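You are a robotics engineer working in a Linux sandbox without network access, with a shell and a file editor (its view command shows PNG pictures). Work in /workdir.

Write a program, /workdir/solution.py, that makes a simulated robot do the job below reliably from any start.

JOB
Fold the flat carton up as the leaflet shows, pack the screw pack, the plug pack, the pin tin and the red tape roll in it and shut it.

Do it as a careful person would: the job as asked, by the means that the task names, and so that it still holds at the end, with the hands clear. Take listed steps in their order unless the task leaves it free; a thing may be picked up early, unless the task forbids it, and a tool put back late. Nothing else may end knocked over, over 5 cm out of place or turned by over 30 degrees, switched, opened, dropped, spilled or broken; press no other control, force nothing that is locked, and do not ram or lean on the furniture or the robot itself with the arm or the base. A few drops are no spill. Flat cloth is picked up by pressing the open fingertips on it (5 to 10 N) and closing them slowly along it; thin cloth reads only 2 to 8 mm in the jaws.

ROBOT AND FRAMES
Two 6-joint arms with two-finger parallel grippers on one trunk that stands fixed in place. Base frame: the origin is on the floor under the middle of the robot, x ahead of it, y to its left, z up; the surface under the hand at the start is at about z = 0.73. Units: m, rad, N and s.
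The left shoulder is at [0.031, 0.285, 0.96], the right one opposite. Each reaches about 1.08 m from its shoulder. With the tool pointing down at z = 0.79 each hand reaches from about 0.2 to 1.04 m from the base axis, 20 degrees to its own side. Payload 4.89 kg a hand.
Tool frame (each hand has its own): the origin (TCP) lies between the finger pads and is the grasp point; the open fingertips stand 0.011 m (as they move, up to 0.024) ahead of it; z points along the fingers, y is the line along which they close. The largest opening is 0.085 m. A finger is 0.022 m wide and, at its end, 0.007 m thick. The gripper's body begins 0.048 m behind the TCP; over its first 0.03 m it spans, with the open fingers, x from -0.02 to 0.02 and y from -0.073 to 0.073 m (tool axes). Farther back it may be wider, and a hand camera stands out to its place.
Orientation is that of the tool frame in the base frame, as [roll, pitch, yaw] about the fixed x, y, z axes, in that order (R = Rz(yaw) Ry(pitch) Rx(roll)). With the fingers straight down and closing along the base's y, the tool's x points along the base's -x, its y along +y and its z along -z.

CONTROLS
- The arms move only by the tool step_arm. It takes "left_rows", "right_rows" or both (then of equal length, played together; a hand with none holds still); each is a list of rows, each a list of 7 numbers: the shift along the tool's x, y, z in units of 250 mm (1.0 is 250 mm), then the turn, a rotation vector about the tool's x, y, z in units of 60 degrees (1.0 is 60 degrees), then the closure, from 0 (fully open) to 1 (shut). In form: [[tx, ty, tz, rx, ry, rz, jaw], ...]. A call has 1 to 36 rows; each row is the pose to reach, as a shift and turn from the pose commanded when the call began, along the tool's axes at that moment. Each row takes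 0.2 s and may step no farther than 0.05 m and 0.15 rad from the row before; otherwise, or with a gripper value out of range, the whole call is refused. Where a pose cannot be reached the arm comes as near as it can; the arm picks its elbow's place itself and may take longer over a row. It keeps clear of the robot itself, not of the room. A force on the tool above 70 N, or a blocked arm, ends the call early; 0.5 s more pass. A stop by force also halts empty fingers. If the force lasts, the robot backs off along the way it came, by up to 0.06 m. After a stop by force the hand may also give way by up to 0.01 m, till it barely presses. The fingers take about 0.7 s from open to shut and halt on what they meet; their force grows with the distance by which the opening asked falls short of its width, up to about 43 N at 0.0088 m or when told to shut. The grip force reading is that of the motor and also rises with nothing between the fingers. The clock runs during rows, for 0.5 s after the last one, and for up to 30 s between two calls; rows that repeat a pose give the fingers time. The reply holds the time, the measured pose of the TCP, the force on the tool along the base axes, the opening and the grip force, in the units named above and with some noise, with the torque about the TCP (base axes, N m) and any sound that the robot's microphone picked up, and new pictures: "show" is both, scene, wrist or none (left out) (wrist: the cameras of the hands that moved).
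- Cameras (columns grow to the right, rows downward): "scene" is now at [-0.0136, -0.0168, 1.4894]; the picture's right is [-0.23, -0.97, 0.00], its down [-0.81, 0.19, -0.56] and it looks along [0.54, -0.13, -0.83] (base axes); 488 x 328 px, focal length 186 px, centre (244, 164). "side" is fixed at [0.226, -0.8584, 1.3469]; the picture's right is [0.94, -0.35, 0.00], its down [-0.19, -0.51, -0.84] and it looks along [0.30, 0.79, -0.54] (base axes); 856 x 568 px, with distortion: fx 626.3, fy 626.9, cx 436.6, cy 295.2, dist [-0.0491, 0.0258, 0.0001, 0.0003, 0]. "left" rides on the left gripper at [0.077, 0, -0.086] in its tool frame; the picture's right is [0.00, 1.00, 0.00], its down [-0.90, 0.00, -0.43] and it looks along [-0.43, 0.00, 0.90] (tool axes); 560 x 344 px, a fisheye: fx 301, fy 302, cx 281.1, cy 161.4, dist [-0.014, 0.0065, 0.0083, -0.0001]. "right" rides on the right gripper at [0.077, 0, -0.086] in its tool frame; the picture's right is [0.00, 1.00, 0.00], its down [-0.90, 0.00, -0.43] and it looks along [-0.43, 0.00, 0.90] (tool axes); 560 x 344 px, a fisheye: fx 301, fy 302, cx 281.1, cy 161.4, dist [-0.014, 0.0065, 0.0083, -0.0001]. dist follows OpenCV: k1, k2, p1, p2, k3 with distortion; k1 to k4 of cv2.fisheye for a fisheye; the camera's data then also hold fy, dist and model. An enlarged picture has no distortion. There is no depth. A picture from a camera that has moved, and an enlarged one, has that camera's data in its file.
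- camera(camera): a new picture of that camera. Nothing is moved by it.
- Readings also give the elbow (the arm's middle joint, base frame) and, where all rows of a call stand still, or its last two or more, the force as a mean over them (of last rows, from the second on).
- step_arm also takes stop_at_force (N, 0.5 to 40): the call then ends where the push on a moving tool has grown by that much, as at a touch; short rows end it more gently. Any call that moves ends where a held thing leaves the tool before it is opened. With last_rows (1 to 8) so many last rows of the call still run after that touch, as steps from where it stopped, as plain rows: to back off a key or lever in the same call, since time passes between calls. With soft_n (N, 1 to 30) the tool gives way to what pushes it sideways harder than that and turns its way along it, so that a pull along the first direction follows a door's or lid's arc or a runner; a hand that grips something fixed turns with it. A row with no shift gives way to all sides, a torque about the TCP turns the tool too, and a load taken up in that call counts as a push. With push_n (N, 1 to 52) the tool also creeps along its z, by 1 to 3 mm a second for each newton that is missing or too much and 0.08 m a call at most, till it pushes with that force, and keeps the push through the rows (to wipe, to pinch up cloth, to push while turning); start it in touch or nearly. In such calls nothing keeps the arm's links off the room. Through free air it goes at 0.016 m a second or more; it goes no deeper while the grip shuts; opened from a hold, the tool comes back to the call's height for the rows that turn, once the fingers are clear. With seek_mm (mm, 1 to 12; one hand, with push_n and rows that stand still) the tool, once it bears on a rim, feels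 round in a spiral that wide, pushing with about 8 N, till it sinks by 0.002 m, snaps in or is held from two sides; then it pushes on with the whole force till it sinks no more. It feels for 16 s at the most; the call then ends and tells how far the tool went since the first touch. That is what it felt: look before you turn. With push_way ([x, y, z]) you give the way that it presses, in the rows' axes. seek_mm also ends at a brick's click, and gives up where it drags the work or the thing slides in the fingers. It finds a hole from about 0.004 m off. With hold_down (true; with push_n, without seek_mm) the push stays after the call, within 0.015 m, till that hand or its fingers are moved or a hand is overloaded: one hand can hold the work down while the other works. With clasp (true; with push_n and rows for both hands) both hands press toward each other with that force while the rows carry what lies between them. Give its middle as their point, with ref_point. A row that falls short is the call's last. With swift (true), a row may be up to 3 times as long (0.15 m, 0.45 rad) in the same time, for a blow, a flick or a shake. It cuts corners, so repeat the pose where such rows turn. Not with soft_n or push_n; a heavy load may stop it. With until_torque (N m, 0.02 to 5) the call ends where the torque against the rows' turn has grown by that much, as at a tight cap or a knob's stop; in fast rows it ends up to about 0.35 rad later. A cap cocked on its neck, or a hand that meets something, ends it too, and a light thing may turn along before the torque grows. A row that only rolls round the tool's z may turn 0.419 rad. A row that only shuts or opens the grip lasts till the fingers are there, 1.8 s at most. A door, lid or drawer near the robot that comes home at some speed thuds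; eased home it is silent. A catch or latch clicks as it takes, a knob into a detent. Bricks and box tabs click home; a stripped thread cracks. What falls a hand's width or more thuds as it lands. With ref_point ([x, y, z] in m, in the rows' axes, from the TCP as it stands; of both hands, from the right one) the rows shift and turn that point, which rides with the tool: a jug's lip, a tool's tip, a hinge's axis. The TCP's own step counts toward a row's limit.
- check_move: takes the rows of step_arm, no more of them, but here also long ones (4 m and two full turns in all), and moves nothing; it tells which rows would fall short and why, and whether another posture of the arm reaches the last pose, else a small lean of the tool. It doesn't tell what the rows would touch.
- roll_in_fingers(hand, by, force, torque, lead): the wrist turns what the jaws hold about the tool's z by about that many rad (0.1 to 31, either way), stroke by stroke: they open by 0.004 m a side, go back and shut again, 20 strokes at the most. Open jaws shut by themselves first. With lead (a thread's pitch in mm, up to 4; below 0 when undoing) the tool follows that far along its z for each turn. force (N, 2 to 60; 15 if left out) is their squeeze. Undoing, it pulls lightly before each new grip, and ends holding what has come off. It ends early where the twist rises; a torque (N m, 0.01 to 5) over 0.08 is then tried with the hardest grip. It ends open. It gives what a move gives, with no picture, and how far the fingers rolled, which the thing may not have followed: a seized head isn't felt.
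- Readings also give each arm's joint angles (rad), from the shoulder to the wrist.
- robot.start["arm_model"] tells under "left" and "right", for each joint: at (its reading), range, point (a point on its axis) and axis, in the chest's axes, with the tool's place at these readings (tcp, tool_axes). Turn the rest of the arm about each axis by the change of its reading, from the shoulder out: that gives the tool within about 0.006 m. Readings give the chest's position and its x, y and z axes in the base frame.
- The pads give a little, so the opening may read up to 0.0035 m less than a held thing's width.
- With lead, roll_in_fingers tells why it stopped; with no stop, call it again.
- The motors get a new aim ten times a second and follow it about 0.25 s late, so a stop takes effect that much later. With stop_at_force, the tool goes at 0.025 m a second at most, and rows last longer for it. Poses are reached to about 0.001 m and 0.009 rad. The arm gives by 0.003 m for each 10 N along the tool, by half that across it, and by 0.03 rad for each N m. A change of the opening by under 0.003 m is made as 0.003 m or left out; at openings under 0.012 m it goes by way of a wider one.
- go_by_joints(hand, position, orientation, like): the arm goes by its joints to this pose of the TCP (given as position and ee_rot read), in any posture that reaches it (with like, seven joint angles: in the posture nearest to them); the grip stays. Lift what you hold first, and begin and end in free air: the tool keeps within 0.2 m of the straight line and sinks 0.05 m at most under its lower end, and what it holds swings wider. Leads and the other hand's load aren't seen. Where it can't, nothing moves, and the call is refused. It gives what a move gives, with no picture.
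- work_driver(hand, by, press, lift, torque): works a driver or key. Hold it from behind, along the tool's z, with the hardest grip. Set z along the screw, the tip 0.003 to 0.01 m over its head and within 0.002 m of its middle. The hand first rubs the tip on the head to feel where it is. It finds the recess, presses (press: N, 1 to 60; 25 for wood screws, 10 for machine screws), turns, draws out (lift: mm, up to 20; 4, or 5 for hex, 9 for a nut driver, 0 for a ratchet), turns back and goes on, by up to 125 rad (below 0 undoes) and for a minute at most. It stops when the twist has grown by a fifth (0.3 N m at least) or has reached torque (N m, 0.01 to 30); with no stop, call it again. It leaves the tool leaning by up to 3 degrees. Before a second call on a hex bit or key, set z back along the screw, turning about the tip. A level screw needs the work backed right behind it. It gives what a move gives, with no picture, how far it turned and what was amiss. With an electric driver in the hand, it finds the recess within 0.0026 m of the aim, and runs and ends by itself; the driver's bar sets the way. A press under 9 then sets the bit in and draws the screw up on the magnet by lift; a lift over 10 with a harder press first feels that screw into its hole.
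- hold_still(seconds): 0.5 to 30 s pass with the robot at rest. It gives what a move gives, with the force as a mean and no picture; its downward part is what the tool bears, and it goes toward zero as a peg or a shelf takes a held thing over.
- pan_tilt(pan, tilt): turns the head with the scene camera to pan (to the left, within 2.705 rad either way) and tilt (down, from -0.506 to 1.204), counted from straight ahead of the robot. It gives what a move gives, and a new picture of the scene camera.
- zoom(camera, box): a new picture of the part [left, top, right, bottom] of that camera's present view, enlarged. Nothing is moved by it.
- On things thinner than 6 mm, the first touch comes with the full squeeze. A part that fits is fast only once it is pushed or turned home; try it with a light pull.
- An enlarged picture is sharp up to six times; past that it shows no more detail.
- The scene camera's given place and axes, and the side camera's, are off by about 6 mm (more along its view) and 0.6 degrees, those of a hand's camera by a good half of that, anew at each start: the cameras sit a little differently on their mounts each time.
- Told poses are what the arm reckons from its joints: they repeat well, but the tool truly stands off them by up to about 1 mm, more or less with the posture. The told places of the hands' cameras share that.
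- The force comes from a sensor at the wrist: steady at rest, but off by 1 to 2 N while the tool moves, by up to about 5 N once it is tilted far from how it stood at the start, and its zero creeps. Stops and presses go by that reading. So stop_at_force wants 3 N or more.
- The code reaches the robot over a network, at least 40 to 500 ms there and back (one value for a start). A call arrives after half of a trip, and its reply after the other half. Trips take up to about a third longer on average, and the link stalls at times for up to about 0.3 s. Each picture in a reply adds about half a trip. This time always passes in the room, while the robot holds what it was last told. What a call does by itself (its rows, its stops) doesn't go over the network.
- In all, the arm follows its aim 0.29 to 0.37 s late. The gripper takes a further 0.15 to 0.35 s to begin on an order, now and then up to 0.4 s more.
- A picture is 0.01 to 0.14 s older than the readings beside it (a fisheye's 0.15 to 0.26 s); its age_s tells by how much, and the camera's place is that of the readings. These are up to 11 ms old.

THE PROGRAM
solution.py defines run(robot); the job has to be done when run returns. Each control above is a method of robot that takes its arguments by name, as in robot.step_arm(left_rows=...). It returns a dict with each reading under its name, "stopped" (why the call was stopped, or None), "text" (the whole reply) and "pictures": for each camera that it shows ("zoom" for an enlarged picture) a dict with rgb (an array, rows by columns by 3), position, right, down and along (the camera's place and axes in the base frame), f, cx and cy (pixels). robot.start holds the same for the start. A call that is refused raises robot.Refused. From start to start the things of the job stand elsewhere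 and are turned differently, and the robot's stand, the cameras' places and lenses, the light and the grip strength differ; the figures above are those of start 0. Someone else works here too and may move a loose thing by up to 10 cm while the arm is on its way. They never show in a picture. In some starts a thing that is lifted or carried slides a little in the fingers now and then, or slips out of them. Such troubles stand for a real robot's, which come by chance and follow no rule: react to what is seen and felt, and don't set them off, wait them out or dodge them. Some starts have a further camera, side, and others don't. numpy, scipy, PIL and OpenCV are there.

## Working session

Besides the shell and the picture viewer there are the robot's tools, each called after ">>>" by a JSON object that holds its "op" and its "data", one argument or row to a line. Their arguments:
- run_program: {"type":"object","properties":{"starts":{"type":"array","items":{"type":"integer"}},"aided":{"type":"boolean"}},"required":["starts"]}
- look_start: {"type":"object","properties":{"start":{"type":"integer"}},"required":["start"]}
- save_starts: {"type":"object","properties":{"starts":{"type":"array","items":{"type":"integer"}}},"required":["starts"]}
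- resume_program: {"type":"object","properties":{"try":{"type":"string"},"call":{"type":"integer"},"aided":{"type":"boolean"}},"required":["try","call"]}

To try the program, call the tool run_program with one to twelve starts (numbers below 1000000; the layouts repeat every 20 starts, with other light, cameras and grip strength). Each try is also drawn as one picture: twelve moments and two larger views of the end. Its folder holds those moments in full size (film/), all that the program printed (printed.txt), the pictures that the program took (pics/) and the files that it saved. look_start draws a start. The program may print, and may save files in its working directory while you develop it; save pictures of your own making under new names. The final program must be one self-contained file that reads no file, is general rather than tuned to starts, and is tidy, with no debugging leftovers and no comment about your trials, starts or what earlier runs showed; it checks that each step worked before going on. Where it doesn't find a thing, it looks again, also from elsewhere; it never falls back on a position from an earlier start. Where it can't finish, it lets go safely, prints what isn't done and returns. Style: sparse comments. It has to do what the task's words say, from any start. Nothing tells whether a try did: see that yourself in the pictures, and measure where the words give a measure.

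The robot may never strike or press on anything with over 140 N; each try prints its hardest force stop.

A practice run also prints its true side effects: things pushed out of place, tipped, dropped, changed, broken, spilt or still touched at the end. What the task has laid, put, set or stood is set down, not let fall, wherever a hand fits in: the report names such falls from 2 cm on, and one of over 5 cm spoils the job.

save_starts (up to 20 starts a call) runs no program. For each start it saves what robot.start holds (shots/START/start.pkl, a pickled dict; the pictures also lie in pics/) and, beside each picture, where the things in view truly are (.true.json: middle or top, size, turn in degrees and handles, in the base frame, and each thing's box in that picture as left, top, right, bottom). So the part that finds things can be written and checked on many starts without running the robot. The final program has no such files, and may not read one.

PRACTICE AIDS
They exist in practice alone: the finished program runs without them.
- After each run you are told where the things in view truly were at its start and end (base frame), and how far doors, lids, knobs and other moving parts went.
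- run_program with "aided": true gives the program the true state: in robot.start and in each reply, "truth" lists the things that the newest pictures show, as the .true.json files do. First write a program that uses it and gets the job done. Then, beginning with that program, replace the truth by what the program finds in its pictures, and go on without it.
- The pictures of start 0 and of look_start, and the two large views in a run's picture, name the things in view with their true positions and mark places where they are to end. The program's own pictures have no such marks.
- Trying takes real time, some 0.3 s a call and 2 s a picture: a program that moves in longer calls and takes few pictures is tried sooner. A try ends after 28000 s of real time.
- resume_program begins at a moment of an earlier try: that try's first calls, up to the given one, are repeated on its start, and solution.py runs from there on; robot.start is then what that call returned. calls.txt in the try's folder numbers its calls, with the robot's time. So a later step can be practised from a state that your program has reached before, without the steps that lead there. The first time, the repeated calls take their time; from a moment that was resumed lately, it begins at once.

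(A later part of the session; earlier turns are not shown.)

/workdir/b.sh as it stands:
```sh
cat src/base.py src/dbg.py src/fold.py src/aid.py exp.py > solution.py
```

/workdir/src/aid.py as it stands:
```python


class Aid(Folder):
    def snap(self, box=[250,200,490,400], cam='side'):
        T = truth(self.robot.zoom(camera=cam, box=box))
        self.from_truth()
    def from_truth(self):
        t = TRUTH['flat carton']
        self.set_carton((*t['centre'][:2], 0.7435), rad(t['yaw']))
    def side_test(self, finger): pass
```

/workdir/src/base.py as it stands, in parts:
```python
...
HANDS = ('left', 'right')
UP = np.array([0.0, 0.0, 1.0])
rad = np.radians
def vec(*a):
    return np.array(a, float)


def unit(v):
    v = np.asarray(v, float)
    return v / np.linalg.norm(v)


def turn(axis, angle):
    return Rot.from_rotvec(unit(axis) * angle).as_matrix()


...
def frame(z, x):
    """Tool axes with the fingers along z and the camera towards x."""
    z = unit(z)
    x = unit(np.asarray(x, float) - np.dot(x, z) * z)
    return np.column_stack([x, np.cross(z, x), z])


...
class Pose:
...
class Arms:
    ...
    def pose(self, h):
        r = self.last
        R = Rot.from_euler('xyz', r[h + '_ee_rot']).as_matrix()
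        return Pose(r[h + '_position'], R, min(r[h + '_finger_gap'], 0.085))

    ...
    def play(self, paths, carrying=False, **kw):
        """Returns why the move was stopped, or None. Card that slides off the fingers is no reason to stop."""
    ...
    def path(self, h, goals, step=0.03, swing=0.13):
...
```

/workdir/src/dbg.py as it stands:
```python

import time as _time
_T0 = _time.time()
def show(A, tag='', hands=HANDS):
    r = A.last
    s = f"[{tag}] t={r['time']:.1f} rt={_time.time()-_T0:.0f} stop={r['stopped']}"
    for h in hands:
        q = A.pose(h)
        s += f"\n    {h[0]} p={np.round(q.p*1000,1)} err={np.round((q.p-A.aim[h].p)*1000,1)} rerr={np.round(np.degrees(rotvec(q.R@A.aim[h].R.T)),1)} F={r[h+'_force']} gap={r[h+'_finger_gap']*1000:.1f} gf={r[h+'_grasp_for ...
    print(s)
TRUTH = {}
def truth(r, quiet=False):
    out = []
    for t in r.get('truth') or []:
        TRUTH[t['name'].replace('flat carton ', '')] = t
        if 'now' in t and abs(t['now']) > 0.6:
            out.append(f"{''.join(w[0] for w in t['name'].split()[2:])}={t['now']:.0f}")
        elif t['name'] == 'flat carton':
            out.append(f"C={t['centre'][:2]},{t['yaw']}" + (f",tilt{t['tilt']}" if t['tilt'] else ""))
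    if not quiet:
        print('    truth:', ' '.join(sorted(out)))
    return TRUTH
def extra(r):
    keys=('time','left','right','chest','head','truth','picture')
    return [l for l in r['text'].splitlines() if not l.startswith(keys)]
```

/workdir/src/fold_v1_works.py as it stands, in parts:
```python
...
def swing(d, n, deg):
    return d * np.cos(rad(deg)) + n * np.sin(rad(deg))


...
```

View /workdir/pics/m.png

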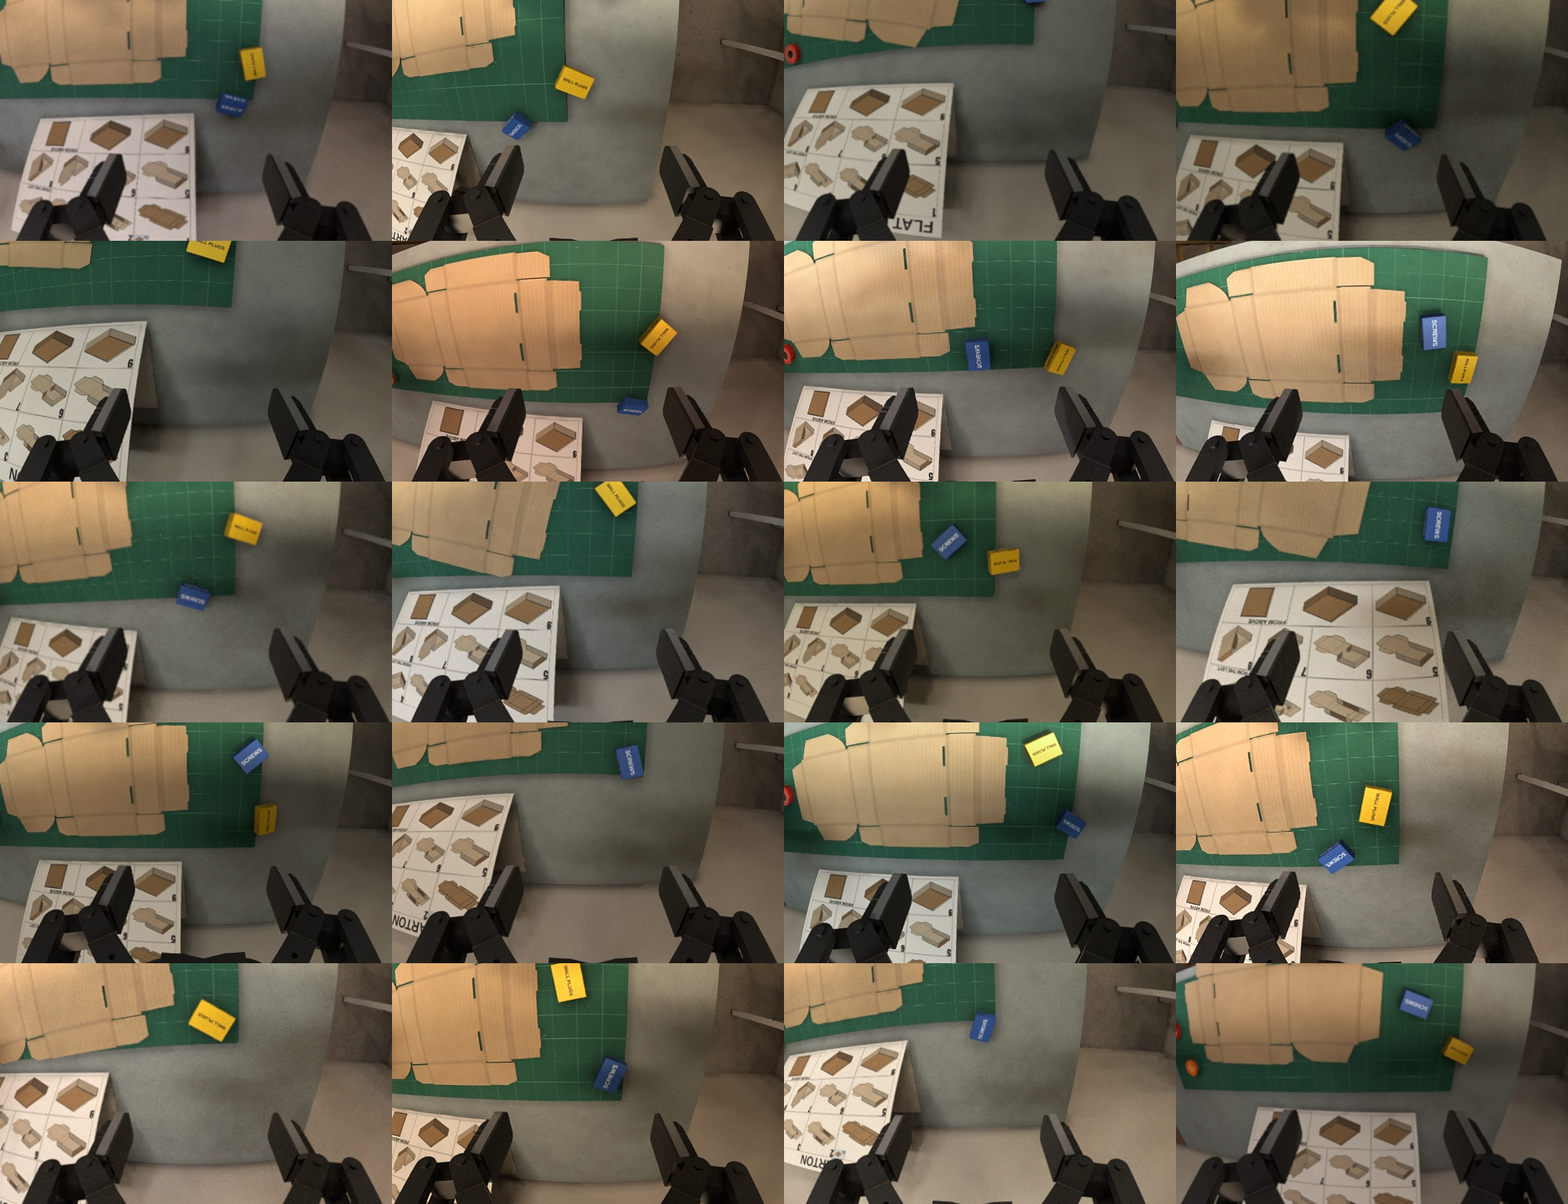

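```bash
cd /workdir; cat start0/pics/000_left.json; cat > exp.py <<'E'
def mount(A,h,pic):
    q=A.pose(h)
    return q.R.T@(np.array(pic['position'])-q.p), q.R.T@np.column_stack([pic['right'],pic['down'],pic['along']])
def run(robot):
    J = Aid(robot); A=J.A
    truth(robot.start); J.from_truth()
    M={h:mount(A,h,robot.start['pictures'][h]) for h in HANDS}
    def view(h,eye,along,top,gap=0.085):
        z=unit(along); d=-unit(top-np.dot(top,z)*z)
        R=np.column_stack([np.cross(d,z),d,z])@M[h][1].T
        return Pose(eye-R@M[h][0],R,gap)
    def look(goals):
        why=A.play({h:A.path(h,g,0.045,0.14)+[g]*2 for h,g in goals.items()},show='wrist')
        truth(A.last,True); show(A,'look')
    F,B=J.front,J.back
    look({h:view(h,vec(0.52,s*0.17,1.17),-Z,-X) for h,s in zip(HANDS,(1,-1))})
    w=lambda p:J.c+J.C@p
    look({F:view(F,w(vec(0,-0.11,0.25)),-Z,J.C@Y), B:view(B,w(vec(0,0.24,0.25)),-Z,-J.C@Y)})
    n=J.near
    look({F:view(F,w(vec(0,-0.08,0.26)+0.1*n),J.C@swing(-Z,-n,22),J.C@n), B:view(B,w(vec(0,0.22,0.26)+0.1*n),J.C@swing(-Z,-n,22),J.C@n)})
    for names in (('screw pack','pin tin'),('plug pack','red tape roll')):
        c={h:np.array(TRUTH[n]['centre']) for h,n in zip(HANDS,names)}
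        look({h:view(h,c[h]+0.24*UP,-Z,-X) for h in HANDS})
        g={}
        for h,n in zip(HANDS,names):
            x=turn(UP,rad(TRUTH[n]['yaw']))@X
            if x[0]>0: x=-x
            g[h]=Pose(c[h]+0.10*UP,frame(-Z,x),0.085)
        look(g)
E
sh b.sh; python -c "import solution"
```

```text
{"position": [0.4518, 0.184, 1.1483], "right": [-0.0006, 1.0, -0.0017], "down": [0.9021, 0.0013, 0.4314], "along": [0.4314, -0.0013, -0.9021], "f": 301.0, "cx": 281.1, "cy": 161.4, "fy": 302.0, "dist": [-0.014, 0.0065, 0.0083, -0.0001], "model": "fisheye", "age_s": 0.234}
```

>>> {"op": "run_program", "data": {
  "starts": [1,2,3,4,8,10,13,16,18,19],
  "aided": true
}}

```text
start 1: the program ran to its end; ended at 21 s after 7 calls; force stops 0; side effects: none; picture: runs/039_start1/film.png
truly, at the start (base frame, m): flat carton middle [0.537, 0.037, 0.743], turned -179.0 degrees; screw pack middle [0.795, 0.207, 0.75], turned -44.0 degrees; flat carton inside top [0.537, 0.036, 0.745], turned -179.0 degrees; plug pack middle [0.703, 0.329, 0.748], turned 63.0 degrees; pin tin middle [0.752, -0.28, 0.751], turned 30.0 degrees; red tape roll middle [0.772, -0.354, 0.751], turned 178.0 degrees; flat carton lid middle [0.542, -0.166, 0.743], turned to 0.0 degrees (shut 90.0, open 0.0); flat carton lid flap middle [0.545, -0.26, 0.743], turned to 0.0 degrees (shut 90.0, open 0.0); flat carton right lid wing middle [0.441, -0.171, 0.743], turned to -0.0 degrees (shut 90.0, open 0.0); flat carton left lid wing middle [0.644, -0.166, 0.743], turned to 0.0 degrees (shut 90.0, open 0.0); flat carton back wall middle [0.54, -0.067, 0.743], turned to 0.0 degrees (shut 90.0, open 0.0); flat carton right back ear middle [0.428, -0.069, 0.743], turned to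 -0.0 degrees (shut 90.0, open 0.0); flat carton board middle [0.63, -0.088, 0.736], turned -90.0 degrees; flat carton left back ear middle [0.651, -0.063, 0.743], turned to 0.0 degrees (shut 90.0, open 0.0); flat carton inner wall middle [0.533, 0.198, 0.743], turned to 0.0 degrees (shut 90.0, open 0.0); flat carton left front ear middle [0.646, 0.145, 0.743], turned to -0.0 degrees (shut 90.0, open 0.0)
truly, at the end (base frame, m): flat carton middle [0.537, 0.037, 0.743], turned -179.0 degrees; screw pack middle [0.795, 0.207, 0.75], turned -44.0 degrees; flat carton inside top [0.537, 0.036, 0.745], turned -179.0 degrees; plug pack middle [0.703, 0.329, 0.748], turned 63.0 degrees; pin tin middle [0.752, -0.28, 0.751], turned 30.0 degrees; red tape roll middle [0.772, -0.354, 0.751], turned 178.0 degrees; flat carton left front ear middle [0.646, 0.145, 0.743], turned to -0.0 degrees (shut 90.0, open 0.0); flat carton inner wall middle [0.533, 0.198, 0.743], turned to 0.0 degrees (shut 90.0, open 0.0); flat carton left lid wing middle [0.644, -0.166, 0.743], turned to 0.0 degrees (shut 90.0, open 0.0); flat carton leaflet middle [0.92, -0.148, 0.863], turned -91.0 degrees; flat carton wall top middle [0.534, 0.17, 0.743], turned to -0.0 degrees (shut 90.0, open 0.0); flat carton lid flap middle [0.545, -0.26, 0.743], turned to 0.0 degrees (shut 90.0, open 0.0); flat carton front wall middle [0.535, 0.142, 0.743], turned to -0.0 degrees (shut 90.0, open 0.0); flat carton left side middle [0.649, 0.04, 0.743], turned to -0.0 degrees (shut 90.0, open 0.0); flat carton lid middle [0.542, -0.166, 0.743], turned to 0.0 degrees (shut 90.0, open 0.0); flat carton board middle [0.63, -0.088, 0.736], turned -90.0 degrees
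truly, parts that move: flat carton lid turns from 90 (shut) to 0 (open) degrees: 0 at the start, 0 to 0 on the way, 0 at the end; flat carton lid flap turns from 90 (shut) to 0 (open) degrees: 0 at the start, 0 to 0 on the way, 0 at the end; flat carton right lid wing turns from 90 (shut) to 0 (open) degrees: -0 at the start, -0 to -0 on the way, -0 at the end; flat carton left lid wing turns from 90 (shut) to 0 (open) degrees: 0 at the start, 0 to 0 on the way, 0 at the end; flat carton back wall turns from 90 (shut) to 0 (open) degrees: 0 at the start, 0 to 0 on the way, 0 at the end; flat carton right back ear turns from 90 (shut) to 0 (open) degrees: -0 at the start, -0 to -0 on the way, -0 at the end; flat carton left back ear turns from 90 (shut) to 0 (open) degrees: 0 at the start, 0 to 0 on the way, 0 at the end; flat carton inner wall turns from 90 (shut) to 0 (open) degrees: 0 at the start, 0 to 0 on the way, 0 at the end
    truth: C=[0.537, 0.037],-179.0
[look] t=2.1 rt=3 stop=None
    l p=[ 552.4  170.6 1060. ] err=[-0.4 -0.5  0.3] rerr=[-0.2  0.  -0. ] F=[-0.8, -0.6, -0.7] gap=85.2 gf=0.1
    r p=[ 551.2 -171.3 1058.9] err=[-0.8 -0.3 -0.1] rerr=[-0.1 -0.2  0.1] F=[-0.7, 1.1, -2.3] gap=85.2 gf=0.0
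[look] t=5.8 rt=7 stop=None
    l p=[533.  179.4 883.7] err=[-0.4 -0.4  0.5] rerr=[-0.1 -0.1 -0.2] F=[-0.3, -0.7, -1.1] gap=85.2 gf=0.0
    r p=[ 540.6 -234.6  882.7] err=[-0.2  0.3  0.2] rerr=[-0.   0.3  0.1] F=[-0.5, 0.3, 1.3] gap=85.2 gf=0.1
[look] t=9.4 rt=10 stop=None
    l p=[507.6 117.2 913.5] err=[ 0.3 -0.4 -0.1] rerr=[ 0.1 -0.1 -0.1] F=[-0.8, 0.4, -0.3] gap=85.2 gf=0.1
    r p=[ 511.4 -184.5  912.7] err=[-0.7 -0.   0.1] rerr=[0.1 0.1 0.2] F=[0.0, -0.1, -1.1] gap=85.2 gf=0.1
[look] t=12.5 rt=13 stop=None
    l p=[827.3 207.8 879.6] err=[-0.5 -0.3 -0.1] rerr=[-0.2 -0.4  0.1] F=[-0.2, -0.3, -0.6] gap=85.2 gf=0.1
    r p=[ 783.7 -280.4  880.2] err=[-0.3  0.6  0.2] rerr=[0.1 0.  0.3] F=[-0.5, 0.5, -1.9] gap=85.2 gf=0.0
[look] t=15.1 rt=15 stop=None
    l p=[794.5 206.6 850.5] err=[-0.5 -0.4  0.5] rerr=[-0.1 -0.3  0.1] F=[-0.5, 0.0, -0.4] gap=85.2 gf=0.1
    r p=[ 751.7 -280.   851. ] err=[-0.3  0.   0. ] rerr=[-0.1  0.2 -0. ] F=[0.0, 0.2, 0.0] gap=85.2 gf=0.0
[look] t=17.7 rt=19 stop=None
    l p=[736.  329.9 878.4] err=[ 0.2 -0.2  0.7] rerr=[-0.1  0.1  0.1] F=[-0.4, -0.4, -0.7] gap=85.2 gf=0.0
    r p=[ 804.3 -354.1  879.9] err=[ 0.3  0.9 -0.1] rerr=[0.1 0.1 0.2] F=[-0.6, 0.7, -1.3] gap=85.2 gf=0.0
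[look] t=20.7 rt=22 stop=None
    l p=[703.5 328.3 848.2] err=[ 0.5 -0.7  0.2] rerr=[-0.3  0.  -0.1] F=[0.2, 0.5, -0.2] gap=85.2 gf=0.1
    r p=[ 772.  -353.2  851.1] err=[0.  0.8 0.1] rerr=[-0.   0.2 -0.1] F=[0.3, -0.2, -0.1] gap=85.2 gf=0.0

start 2: the program ran to its end; ended at 21 s after 7 calls; force stops 0; side effects: none; picture: runs/039_start2/film.png
truly, at the start (base frame, m): flat carton middle [0.423, -0.034, 0.743], turned -14.0 degrees; screw pack middle [0.49, 0.412, 0.752], turned 10.0 degrees; flat carton inside top [0.424, -0.033, 0.745], turned -14.0 degrees; plug pack middle [0.37, 0.332, 0.752], turned 11.0 degrees; pin tin middle [0.424, -0.284, 0.751], turned -162.0 degrees; red tape roll middle [0.579, -0.179, 0.751], turned 10.0 degrees; flat carton right front ear middle [0.505, -0.164, 0.743], turned to -0.0 degrees (shut 90.0, open 0.0); flat carton leaflet middle [0.783, 0.046, 0.863], turned -90.0 degrees; flat carton right side middle [0.531, -0.062, 0.743], turned to 0.0 degrees (shut 90.0, open 0.0); flat carton lid flap middle [0.498, 0.254, 0.743], turned to 0.0 degrees (shut 90.0, open 0.0); flat carton right lid wing middle [0.573, 0.14, 0.743], turned to 0.0 degrees (shut 90.0, open 0.0); flat carton right back ear middle [0.557, 0.038, 0.743], turned to 0.0 degrees (shut 90.0, open 0.0); flat carton lid middle [0.474, 0.163, 0.743], turned to 0.0 degrees (shut 90.0, open 0.0); flat carton wall top middle [0.39, -0.163, 0.743], turned to -0.0 degrees (shut 90.0, open 0.0); flat carton front wall middle [0.397, -0.135, 0.743], turned to -0.0 degrees (shut 90.0, open 0.0); flat carton inner wall middle [0.383, -0.19, 0.743], turned to 0.0 degrees (shut 90.0, open 0.0)
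truly, at the end (base frame, m): flat carton middle [0.423, -0.034, 0.743], turned -14.0 degrees; screw pack middle [0.49, 0.412, 0.752], turned 10.0 degrees; flat carton inside top [0.424, -0.033, 0.745], turned -14.0 degrees; plug pack middle [0.37, 0.332, 0.752], turned 11.0 degrees; pin tin middle [0.424, -0.284, 0.751], turned -162.0 degrees; red tape roll middle [0.579, -0.179, 0.751], turned 10.0 degrees; flat carton right front ear middle [0.505, -0.164, 0.743], turned to -0.0 degrees (shut 90.0, open 0.0); flat carton right side middle [0.531, -0.062, 0.743], turned to 0.0 degrees (shut 90.0, open 0.0); flat carton left lid wing middle [0.377, 0.191, 0.743], turned to 0.0 degrees (shut 90.0, open 0.0); flat carton lid flap middle [0.498, 0.254, 0.743], turned to 0.0 degrees (shut 90.0, open 0.0); flat carton front wall middle [0.397, -0.135, 0.743], turned to -0.0 degrees (shut 90.0, open 0.0); flat carton wall top middle [0.39, -0.163, 0.743], turned to -0.0 degrees (shut 90.0, open 0.0); flat carton inner wall middle [0.383, -0.19, 0.743], turned to 0.0 degrees (shut 90.0, open 0.0); flat carton lid middle [0.474, 0.163, 0.743], turned to 0.0 degrees (shut 90.0, open 0.0); flat carton right back ear middle [0.557, 0.038, 0.743], turned to 0.0 degrees (shut 90.0, open 0.0); flat carton board middle [0.451, 0.017, 0.736], turned -89.0 degrees
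truly, parts that move: flat carton right front ear turns from 90 (shut) to 0 (open) degrees: -0 at the start, -0 to -0 on the way, -0 at the end; flat carton right side turns from 90 (shut) to 0 (open) degrees: 0 at the start, 0 to 0 on the way, 0 at the end; flat carton lid flap turns from 90 (shut) to 0 (open) degrees: 0 at the start, 0 to 0 on the way, 0 at the end; flat carton right lid wing turns from 90 (shut) to 0 (open) degrees: 0 at the start, 0 to 0 on the way, 0 at the end; flat carton right back ear turns from 90 (shut) to 0 (open) degrees: 0 at the start, 0 to 0 on the way, 0 at the end; flat carton lid turns from 90 (shut) to 0 (open) degrees: 0 at the start, 0 to 0 on the way, 0 at the end; flat carton wall top turns from 90 (shut) to 0 (open) degrees: -0 at the start, -0 to -0 on the way, -0 at the end; flat carton front wall turns from 90 (shut) to 0 (open) degrees: -0 at the start, -0 to -0 on the way, -0 at the end
    truth: C=[0.423, -0.034],-14.0
[look] t=2.0 rt=3 stop=None
    l p=[ 552.1  170.7 1060.1] err=[-0.1 -0.1  0.7] rerr=[-0.1 -0.1 -0.1] F=[0.6, 0.5, -0.1] gap=85.1 gf=0.0
    r p=[ 552.2 -171.  1059.4] err=[-0.2 -0.1  0.1] rerr=[-0.  -0.  -0.2] F=[0.4, -0.8, -0.2] gap=85.1 gf=0.0
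[look] t=6.3 rt=6 stop=None
    l p=[487.8 230.2 883.5] err=[-0.3 -0.1  0.6] rerr=[ 0.1 -0.   0.2] F=[1.5, 0.5, -0.6] gap=85.1 gf=0.1
    r p=[ 387.1 -171.5  882.6] err=[-0.6  0.4 -0.2] rerr=[0.1 0.1 0.1] F=[0.4, 0.0, 1.2] gap=85.1 gf=0.0
[look] t=10.3 rt=10 stop=None
    l p=[448.6 187.4 913.5] err=[0.  0.3 0.4] rerr=[ 0.  -0.  -0.1] F=[0.3, 0.0, -0.5] gap=85.1 gf=0.0
    r p=[ 376.  -105.1  912.1] err=[ 0.2  0.5 -0.9] rerr=[ 0.2  0.1 -0.1] F=[0.5, -0.2, -0.5] gap=85.1 gf=0.0
[look] t=13.2 rt=13 stop=None
    l p=[522.4 413.  880.9] err=[ 0.2  0.2 -0.5] rerr=[ 0.  -0.2 -0. ] F=[0.0, -0.2, -0.1] gap=85.1 gf=0.0
    r p=[ 455.6 -284.5  880.2] err=[-0.8  0.4 -0.1] rerr=[ 0.1 -0.1 -0.1] F=[0.8, -0.7, -0.2] gap=85.1 gf=0.0
[look] t=15.6 rt=15 stop=None
    l p=[490.  411.7 852.6] err=[ 0.  -0.3  0.6] rerr=[ 0.  -0.2  0. ] F=[-0.1, 0.0, 0.1] gap=85.1 gf=0.1
    r p=[ 424.  -283.4  850.3] err=[ 0.   0.6 -0.7] rerr=[ 0.2  0.  -0.1] F=[0.2, 0.1, 0.5] gap=85.1 gf=0.0
[look] t=18.2 rt=18 stop=None
    l p=[402.1 333.1 881.4] err=[-0.1  0.3 -0. ] rerr=[ 0.1 -0.2  0.1] F=[0.5, 0.4, -0.2] gap=85.1 gf=0.0
    r p=[ 611.4 -179.9  880.1] err=[ 0.   0.  -0.2] rerr=[ 0.1 -0.2 -0.2] F=[1.0, -0.8, -0.7] gap=85.1 gf=0.1
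[look] t=20.8 rt=21 stop=None
    l p=[370.  332.  852.1] err=[0.  0.  0.1] rerr=[0.2 0.  0. ] F=[0.3, 0.2, 0.0] gap=85.1 gf=0.1
    r p=[ 579.3 -178.7  850.9] err=[ 0.3  0.3 -0.1] rerr=[0.1 0.1 0. ] F=[-0.1, -0.1, 0.6] gap=85.1 gf=0.0

start 3: the program ran to its end; ended at 24 s after 7 calls; force stops 0; side effects: none; picture: runs/039_start3/film.png
truly, at the start (base frame, m): flat carton middle [0.614, 0.056, 0.743], turned 179.0 degrees; screw pack middle [0.797, 0.322, 0.749], turned -135.0 degrees; flat carton inside top [0.614, 0.055, 0.745], turned 179.0 degrees; plug pack middle [0.584, 0.297, 0.752], turned -38.0 degrees; pin tin middle [0.777, -0.283, 0.751], turned -156.0 degrees; red tape roll middle [0.652, -0.309, 0.751], turned 100.0 degrees; flat carton inner wall middle [0.615, 0.217, 0.743], turned to 0.0 degrees (shut 90.0, open 0.0); flat carton wall top middle [0.615, 0.189, 0.743], turned to -0.0 degrees (shut 90.0, open 0.0); flat carton left front ear middle [0.726, 0.16, 0.743], turned to -0.0 degrees (shut 90.0, open 0.0); flat carton front wall middle [0.615, 0.161, 0.743], turned to -0.0 degrees (shut 90.0, open 0.0); flat carton right front ear middle [0.503, 0.162, 0.743], turned to -0.0 degrees (shut 90.0, open 0.0); flat carton right lid wing middle [0.511, -0.149, 0.743], turned to 0.0 degrees (shut 90.0, open 0.0); flat carton left side middle [0.725, 0.055, 0.743], turned to 0.0 degrees (shut 90.0, open 0.0); flat carton lid flap middle [0.611, -0.241, 0.743], turned to 0.0 degrees (shut 90.0, open 0.0); flat carton lid middle [0.612, -0.147, 0.743], turned to 0.0 degrees (shut 90.0, open 0.0); flat carton right back ear middle [0.501, -0.046, 0.743], turned to 0.0 degrees (shut 90.0, open 0.0)
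truly, at the end (base frame, m): flat carton middle [0.614, 0.056, 0.743], turned 179.0 degrees; screw pack middle [0.797, 0.322, 0.749], turned -135.0 degrees; flat carton inside top [0.614, 0.055, 0.745], turned 179.0 degrees; plug pack middle [0.584, 0.297, 0.752], turned -38.0 degrees; pin tin middle [0.777, -0.283, 0.751], turned -156.0 degrees; red tape roll middle [0.652, -0.309, 0.751], turned 100.0 degrees; flat carton lid flap middle [0.611, -0.241, 0.743], turned to 0.0 degrees (shut 90.0, open 0.0); flat carton inner wall middle [0.615, 0.217, 0.743], turned to 0.0 degrees (shut 90.0, open 0.0); flat carton wall top middle [0.615, 0.189, 0.743], turned to -0.0 degrees (shut 90.0, open 0.0); flat carton front wall middle [0.615, 0.161, 0.743], turned to -0.0 degrees (shut 90.0, open 0.0); flat carton right front ear middle [0.503, 0.162, 0.743], turned to -0.0 degrees (shut 90.0, open 0.0); flat carton lid middle [0.612, -0.147, 0.743], turned to 0.0 degrees (shut 90.0, open 0.0); flat carton left lid wing middle [0.713, -0.151, 0.743], turned to 0.0 degrees (shut 90.0, open 0.0); flat carton left front ear middle [0.726, 0.16, 0.743], turned to -0.0 degrees (shut 90.0, open 0.0); flat carton right lid wing middle [0.511, -0.149, 0.743], turned to 0.0 degrees (shut 90.0, open 0.0); flat carton right side middle [0.502, 0.057, 0.743], turned to 0.0 degrees (shut 90.0, open 0.0)
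truly, parts that move: flat carton inner wall turns from 90 (shut) to 0 (open) degrees: 0 at the start, 0 to 0 on the way, 0 at the end; flat carton wall top turns from 90 (shut) to 0 (open) degrees: -0 at the start, -0 to -0 on the way, -0 at the end; flat carton left front ear turns from 90 (shut) to 0 (open) degrees: -0 at the start, -0 to -0 on the way, -0 at the end; flat carton front wall turns from 90 (shut) to 0 (open) degrees: -0 at the start, -0 to -0 on the way, -0 at the end; flat carton right front ear turns from 90 (shut) to 0 (open) degrees: -0 at the start, -0 to -0 on the way, -0 at the end; flat carton right lid wing turns from 90 (shut) to 0 (open) degrees: 0 at the start, 0 to 0 on the way, 0 at the end; flat carton left side turns from 90 (shut) to 0 (open) degrees: 0 at the start, 0 to 0 on the way, 0 at the end; flat carton lid flap turns from 90 (shut) to 0 (open) degrees: 0 at the start, 0 to 0 on the way, 0 at the end
    truth: C=[0.614, 0.056],179.0
[look] t=2.1 rt=3 stop=None
    l p=[ 553.4  170.  1060.1] err=[ 0.4 -0.   0.7] rerr=[0.  0.2 0.1] F=[-0.3, -1.0, -1.3] gap=85.0 gf=0.0
    r p=[ 551.2 -169.4 1059.6] err=[-0.1  0.3  0.4] rerr=[-0.  -0.2  0.2] F=[-0.5, 1.1, -1.2] gap=85.0 gf=0.0
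[look] t=6.1 rt=6 stop=None
    l p=[616.2 199.1 883.8] err=[-0.3  0.1  0.9] rerr=[0.  0.1 0. ] F=[0.4, 0.6, -0.6] gap=85.0 gf=0.0
    r p=[ 609.1 -214.9  883.4] err=[-0.4  0.4  0.7] rerr=[-0.2 -0.1  0.2] F=[-0.6, 1.1, 2.4] gap=85.0 gf=0.1
[look] t=10.2 rt=9 stop=None
    l p=[587.4 136.5 913.8] err=[-0.1 -0.   0.5] rerr=[-0.1 -0.2  0.1] F=[0.7, -0.4, -0.1] gap=85.0 gf=0.1
    r p=[ 580.8 -162.9  913.3] err=[0.1 0.3 0.8] rerr=[-0.2 -0.1 -0. ] F=[-0.1, -0.6, 0.2] gap=85.0 gf=0.0
[look] t=13.1 rt=12 stop=None
    l p=[830.7 322.1 878.2] err=[ 0.7  0.1 -0.2] rerr=[-0.2 -0.   0. ] F=[-0.1, -1.5, -0.9] gap=85.0 gf=0.0
    r p=[ 808.2 -283.2  880.5] err=[-0.1 -0.5  0.3] rerr=[-0.1  0.2 -0.2] F=[-0.1, 1.4, -1.4] gap=85.0 gf=0.2
[look] t=16.2 rt=15 stop=None
    l p=[796.9 322.3 849.4] err=[-0.1  0.3  0.4] rerr=[ 0.1 -0.1  0.2] F=[0.3, -0.1, -0.5] gap=85.0 gf=0.0
    r p=[ 777.  -282.9  851. ] err=[0.  0.1 0. ] rerr=[ 0.  -0.1 -0. ] F=[-0.3, 0.1, 1.0] gap=85.0 gf=0.2
[look] t=19.2 rt=17 stop=None
    l p=[616.8 297.  881.5] err=[-0.2 -0.   0.1] rerr=[0.  0.1 0.1] F=[-0.5, -1.3, -0.5] gap=85.0 gf=0.1
    r p=[ 683.4 -308.6  880.5] err=[0.1 0.1 0.3] rerr=[ 0.1 -0.1  0.1] F=[0.2, 1.4, -1.1] gap=85.0 gf=0.0
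[look] t=23.0 rt=20 stop=None
    l p=[584.4 297.1 852.7] err=[0.4 0.1 0.7] rerr=[-0.1  0.1  0.3] F=[0.8, -0.1, 0.4] gap=85.0 gf=0.1
    r p=[ 652.  -309.2  851.7] err=[ 0.  -0.2  0.7] rerr=[ 0.2 -0.   0.2] F=[0.3, -0.6, 0.9] gap=85.0 gf=0.0

start 4: the program ran to its end; ended at 26 s after 7 calls; force stops 0; side effects: none; picture: runs/039_start4/film.png
truly, at the start (base frame, m): flat carton middle [0.442, -0.046, 0.743], turned 168.0 degrees; screw pack middle [0.469, 0.226, 0.752], turned -35.0 degrees; flat carton inside top [0.442, -0.048, 0.745], turned 168.0 degrees; plug pack middle [0.575, 0.258, 0.752], turned 73.0 degrees; pin tin middle [0.619, -0.38, 0.751], turned -149.0 degrees; red tape roll middle [0.491, -0.405, 0.751], turned 44.0 degrees; flat carton left lid wing middle [0.497, -0.27, 0.743], turned to 0.0 degrees (shut 90.0, open 0.0); flat carton left back ear middle [0.529, -0.171, 0.743], turned to 0.0 degrees (shut 90.0, open 0.0); flat carton lid middle [0.399, -0.245, 0.743], turned to 0.0 degrees (shut 90.0, open 0.0); flat carton left front ear middle [0.573, 0.033, 0.743], turned to -0.0 degrees (shut 90.0, open 0.0); flat carton inner wall middle [0.476, 0.111, 0.743], turned to 0.0 degrees (shut 90.0, open 0.0); flat carton back wall middle [0.42, -0.148, 0.743], turned to -0.0 degrees (shut 90.0, open 0.0); flat carton lid flap middle [0.379, -0.337, 0.743], turned to 0.0 degrees (shut 90.0, open 0.0); flat carton board middle [0.498, -0.096, 0.736], turned -93.0 degrees; flat carton left side middle [0.551, -0.07, 0.743], turned to -0.0 degrees (shut 90.0, open 0.0); flat carton wall top middle [0.47, 0.083, 0.743], turned to -0.0 degrees (shut 90.0, open 0.0)
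truly, at the end (base frame, m): flat carton middle [0.442, -0.046, 0.743], turned 168.0 degrees; screw pack middle [0.469, 0.226, 0.752], turned -35.0 degrees; flat carton inside top [0.442, -0.048, 0.745], turned 168.0 degrees; plug pack middle [0.575, 0.258, 0.752], turned 73.0 degrees; pin tin middle [0.619, -0.38, 0.751], turned -149.0 degrees; red tape roll middle [0.491, -0.405, 0.751], turned 44.0 degrees; flat carton lid flap middle [0.379, -0.337, 0.743], turned to 0.0 degrees (shut 90.0, open 0.0); flat carton left lid wing middle [0.497, -0.27, 0.743], turned to 0.0 degrees (shut 90.0, open 0.0); flat carton inner wall middle [0.476, 0.111, 0.743], turned to 0.0 degrees (shut 90.0, open 0.0); flat carton lid middle [0.399, -0.245, 0.743], turned to 0.0 degrees (shut 90.0, open 0.0); flat carton wall top middle [0.47, 0.083, 0.743], turned to -0.0 degrees (shut 90.0, open 0.0); flat carton left front ear middle [0.573, 0.033, 0.743], turned to -0.0 degrees (shut 90.0, open 0.0); flat carton front wall middle [0.464, 0.055, 0.743], turned to -0.0 degrees (shut 90.0, open 0.0); flat carton left back ear middle [0.529, -0.171, 0.743], turned to 0.0 degrees (shut 90.0, open 0.0); flat carton right lid wing middle [0.3, -0.227, 0.743], turned to 0.0 degrees (shut 90.0, open 0.0); flat carton back wall middle [0.42, -0.148, 0.743], turned to -0.0 degrees (shut 90.0, open 0.0)
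truly, parts that move: flat carton left lid wing turns from 90 (shut) to 0 (open) degrees: 0 at the start, 0 to 0 on the way, 0 at the end; flat carton left back ear turns from 90 (shut) to 0 (open) degrees: 0 at the start, 0 to 0 on the way, 0 at the end; flat carton lid turns from 90 (shut) to 0 (open) degrees: 0 at the start, 0 to 0 on the way, 0 at the end; flat carton left front ear turns from 90 (shut) to 0 (open) degrees: -0 at the start, -0 to -0 on the way, -0 at the end; flat carton inner wall turns from 90 (shut) to 0 (open) degrees: 0 at the start, 0 to 0 on the way, 0 at the end; flat carton back wall turns from 90 (shut) to 0 (open) degrees: -0 at the start, -0 to -0 on the way, -0 at the end; flat carton lid flap turns from 90 (shut) to 0 (open) degrees: 0 at the start, 0 to 0 on the way, 0 at the end; flat carton left side turns from 90 (shut) to 0 (open) degrees: -0 at the start, -0 to -0 on the way, -0 at the end
    truth: C=[0.442, -0.046],168.0
[look] t=2.2 rt=3 stop=None
    l p=[ 552.7  169.4 1059.5] err=[ 0.  -0.3 -0. ] rerr=[-0.  -0.  -0.2] F=[-0.3, 0.6, -1.1] gap=85.1 gf=0.1
    r p=[ 551.9 -169.6 1058.9] err=[-0.4 -0.1 -0. ] rerr=[-0.2 -0.   0.1] F=[0.5, -1.3, 2.2] gap=85.1 gf=0.1
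[look] t=6.8 rt=7 stop=None
    l p=[471.6  93.3 882.9] err=[-0.4 -0.2 -0.1] rerr=[ 0.1 -0.2 -0.1] F=[-0.2, 0.4, -0.4] gap=85.1 gf=0.2
    r p=[ 385.8 -311.7  882.5] err=[-0.1  0.7  0.1] rerr=[-0.2 -0.1  0.3] F=[1.2, 1.1, 0.4] gap=85.1 gf=0.1
[look] t=11.2 rt=11 stop=None
    l p=[430.1  37.5 913.7] err=[-0.8 -0.3  0.4] rerr=[0.2 0.  0.1] F=[0.0, 0.7, -1.5] gap=85.1 gf=0.0
    r p=[ 368.6 -254.5  913. ] err=[0.1 0.3 0.4] rerr=[ 0.  -0.  -0.1] F=[0.5, -0.6, 0.3] gap=85.1 gf=0.1
[look] t=14.7 rt=14 stop=None
    l p=[501.6 225.3 882. ] err=[-0.1 -0.4  0.5] rerr=[0.1 0.1 0. ] F=[-0.5, 0.0, -1.0] gap=85.1 gf=0.1
    r p=[ 650.5 -379.7  879.9] err=[-0.8 -0.2 -0. ] rerr=[0.1 0.1 0.2] F=[0.4, -0.3, 2.1] gap=85.1 gf=0.0
[look] t=17.9 rt=17 stop=None
    l p=[468.6 225.5 852.5] err=[-0.4 -0.5  0.5] rerr=[-0.   0.   0.1] F=[0.0, 0.1, 0.0] gap=85.1 gf=0.1
    r p=[ 618.6 -379.6  851.4] err=[-0.4  0.4  0.4] rerr=[ 0.1  0.  -0. ] F=[0.2, 0.6, 0.6] gap=85.1 gf=0.0
[look] t=21.1 rt=22 stop=None
    l p=[607.6 257.8 881.2] err=[-0.1  0.1 -0.3] rerr=[ 0.1 -0.  -0.1] F=[-0.5, 0.4, -1.0] gap=85.1 gf=0.1
    r p=[ 522.8 -404.4  880.3] err=[-0.5  0.1  0.4] rerr=[ 0.1 -0.2  0.1] F=[0.8, -0.4, 2.1] gap=85.1 gf=0.1
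[look] t=25.1 rt=25 stop=None
    l p=[574.8 257.5 851.8] err=[-0.2 -0.5 -0.2] rerr=[ 0.1 -0.  -0. ] F=[0.2, 0.0, 0.0] gap=85.1 gf=0.1
    r p=[ 490.7 -405.1  851.2] err=[-0.3 -0.1  0.2] rerr=[-0.1 -0.2  0.1] F=[0.4, 0.3, 0.6] gap=85.1 gf=0.2

start 8: the program ran to its end; ended at 25 s after 7 calls; force stops 0; side effects: none; picture: runs/039_start8/film.png
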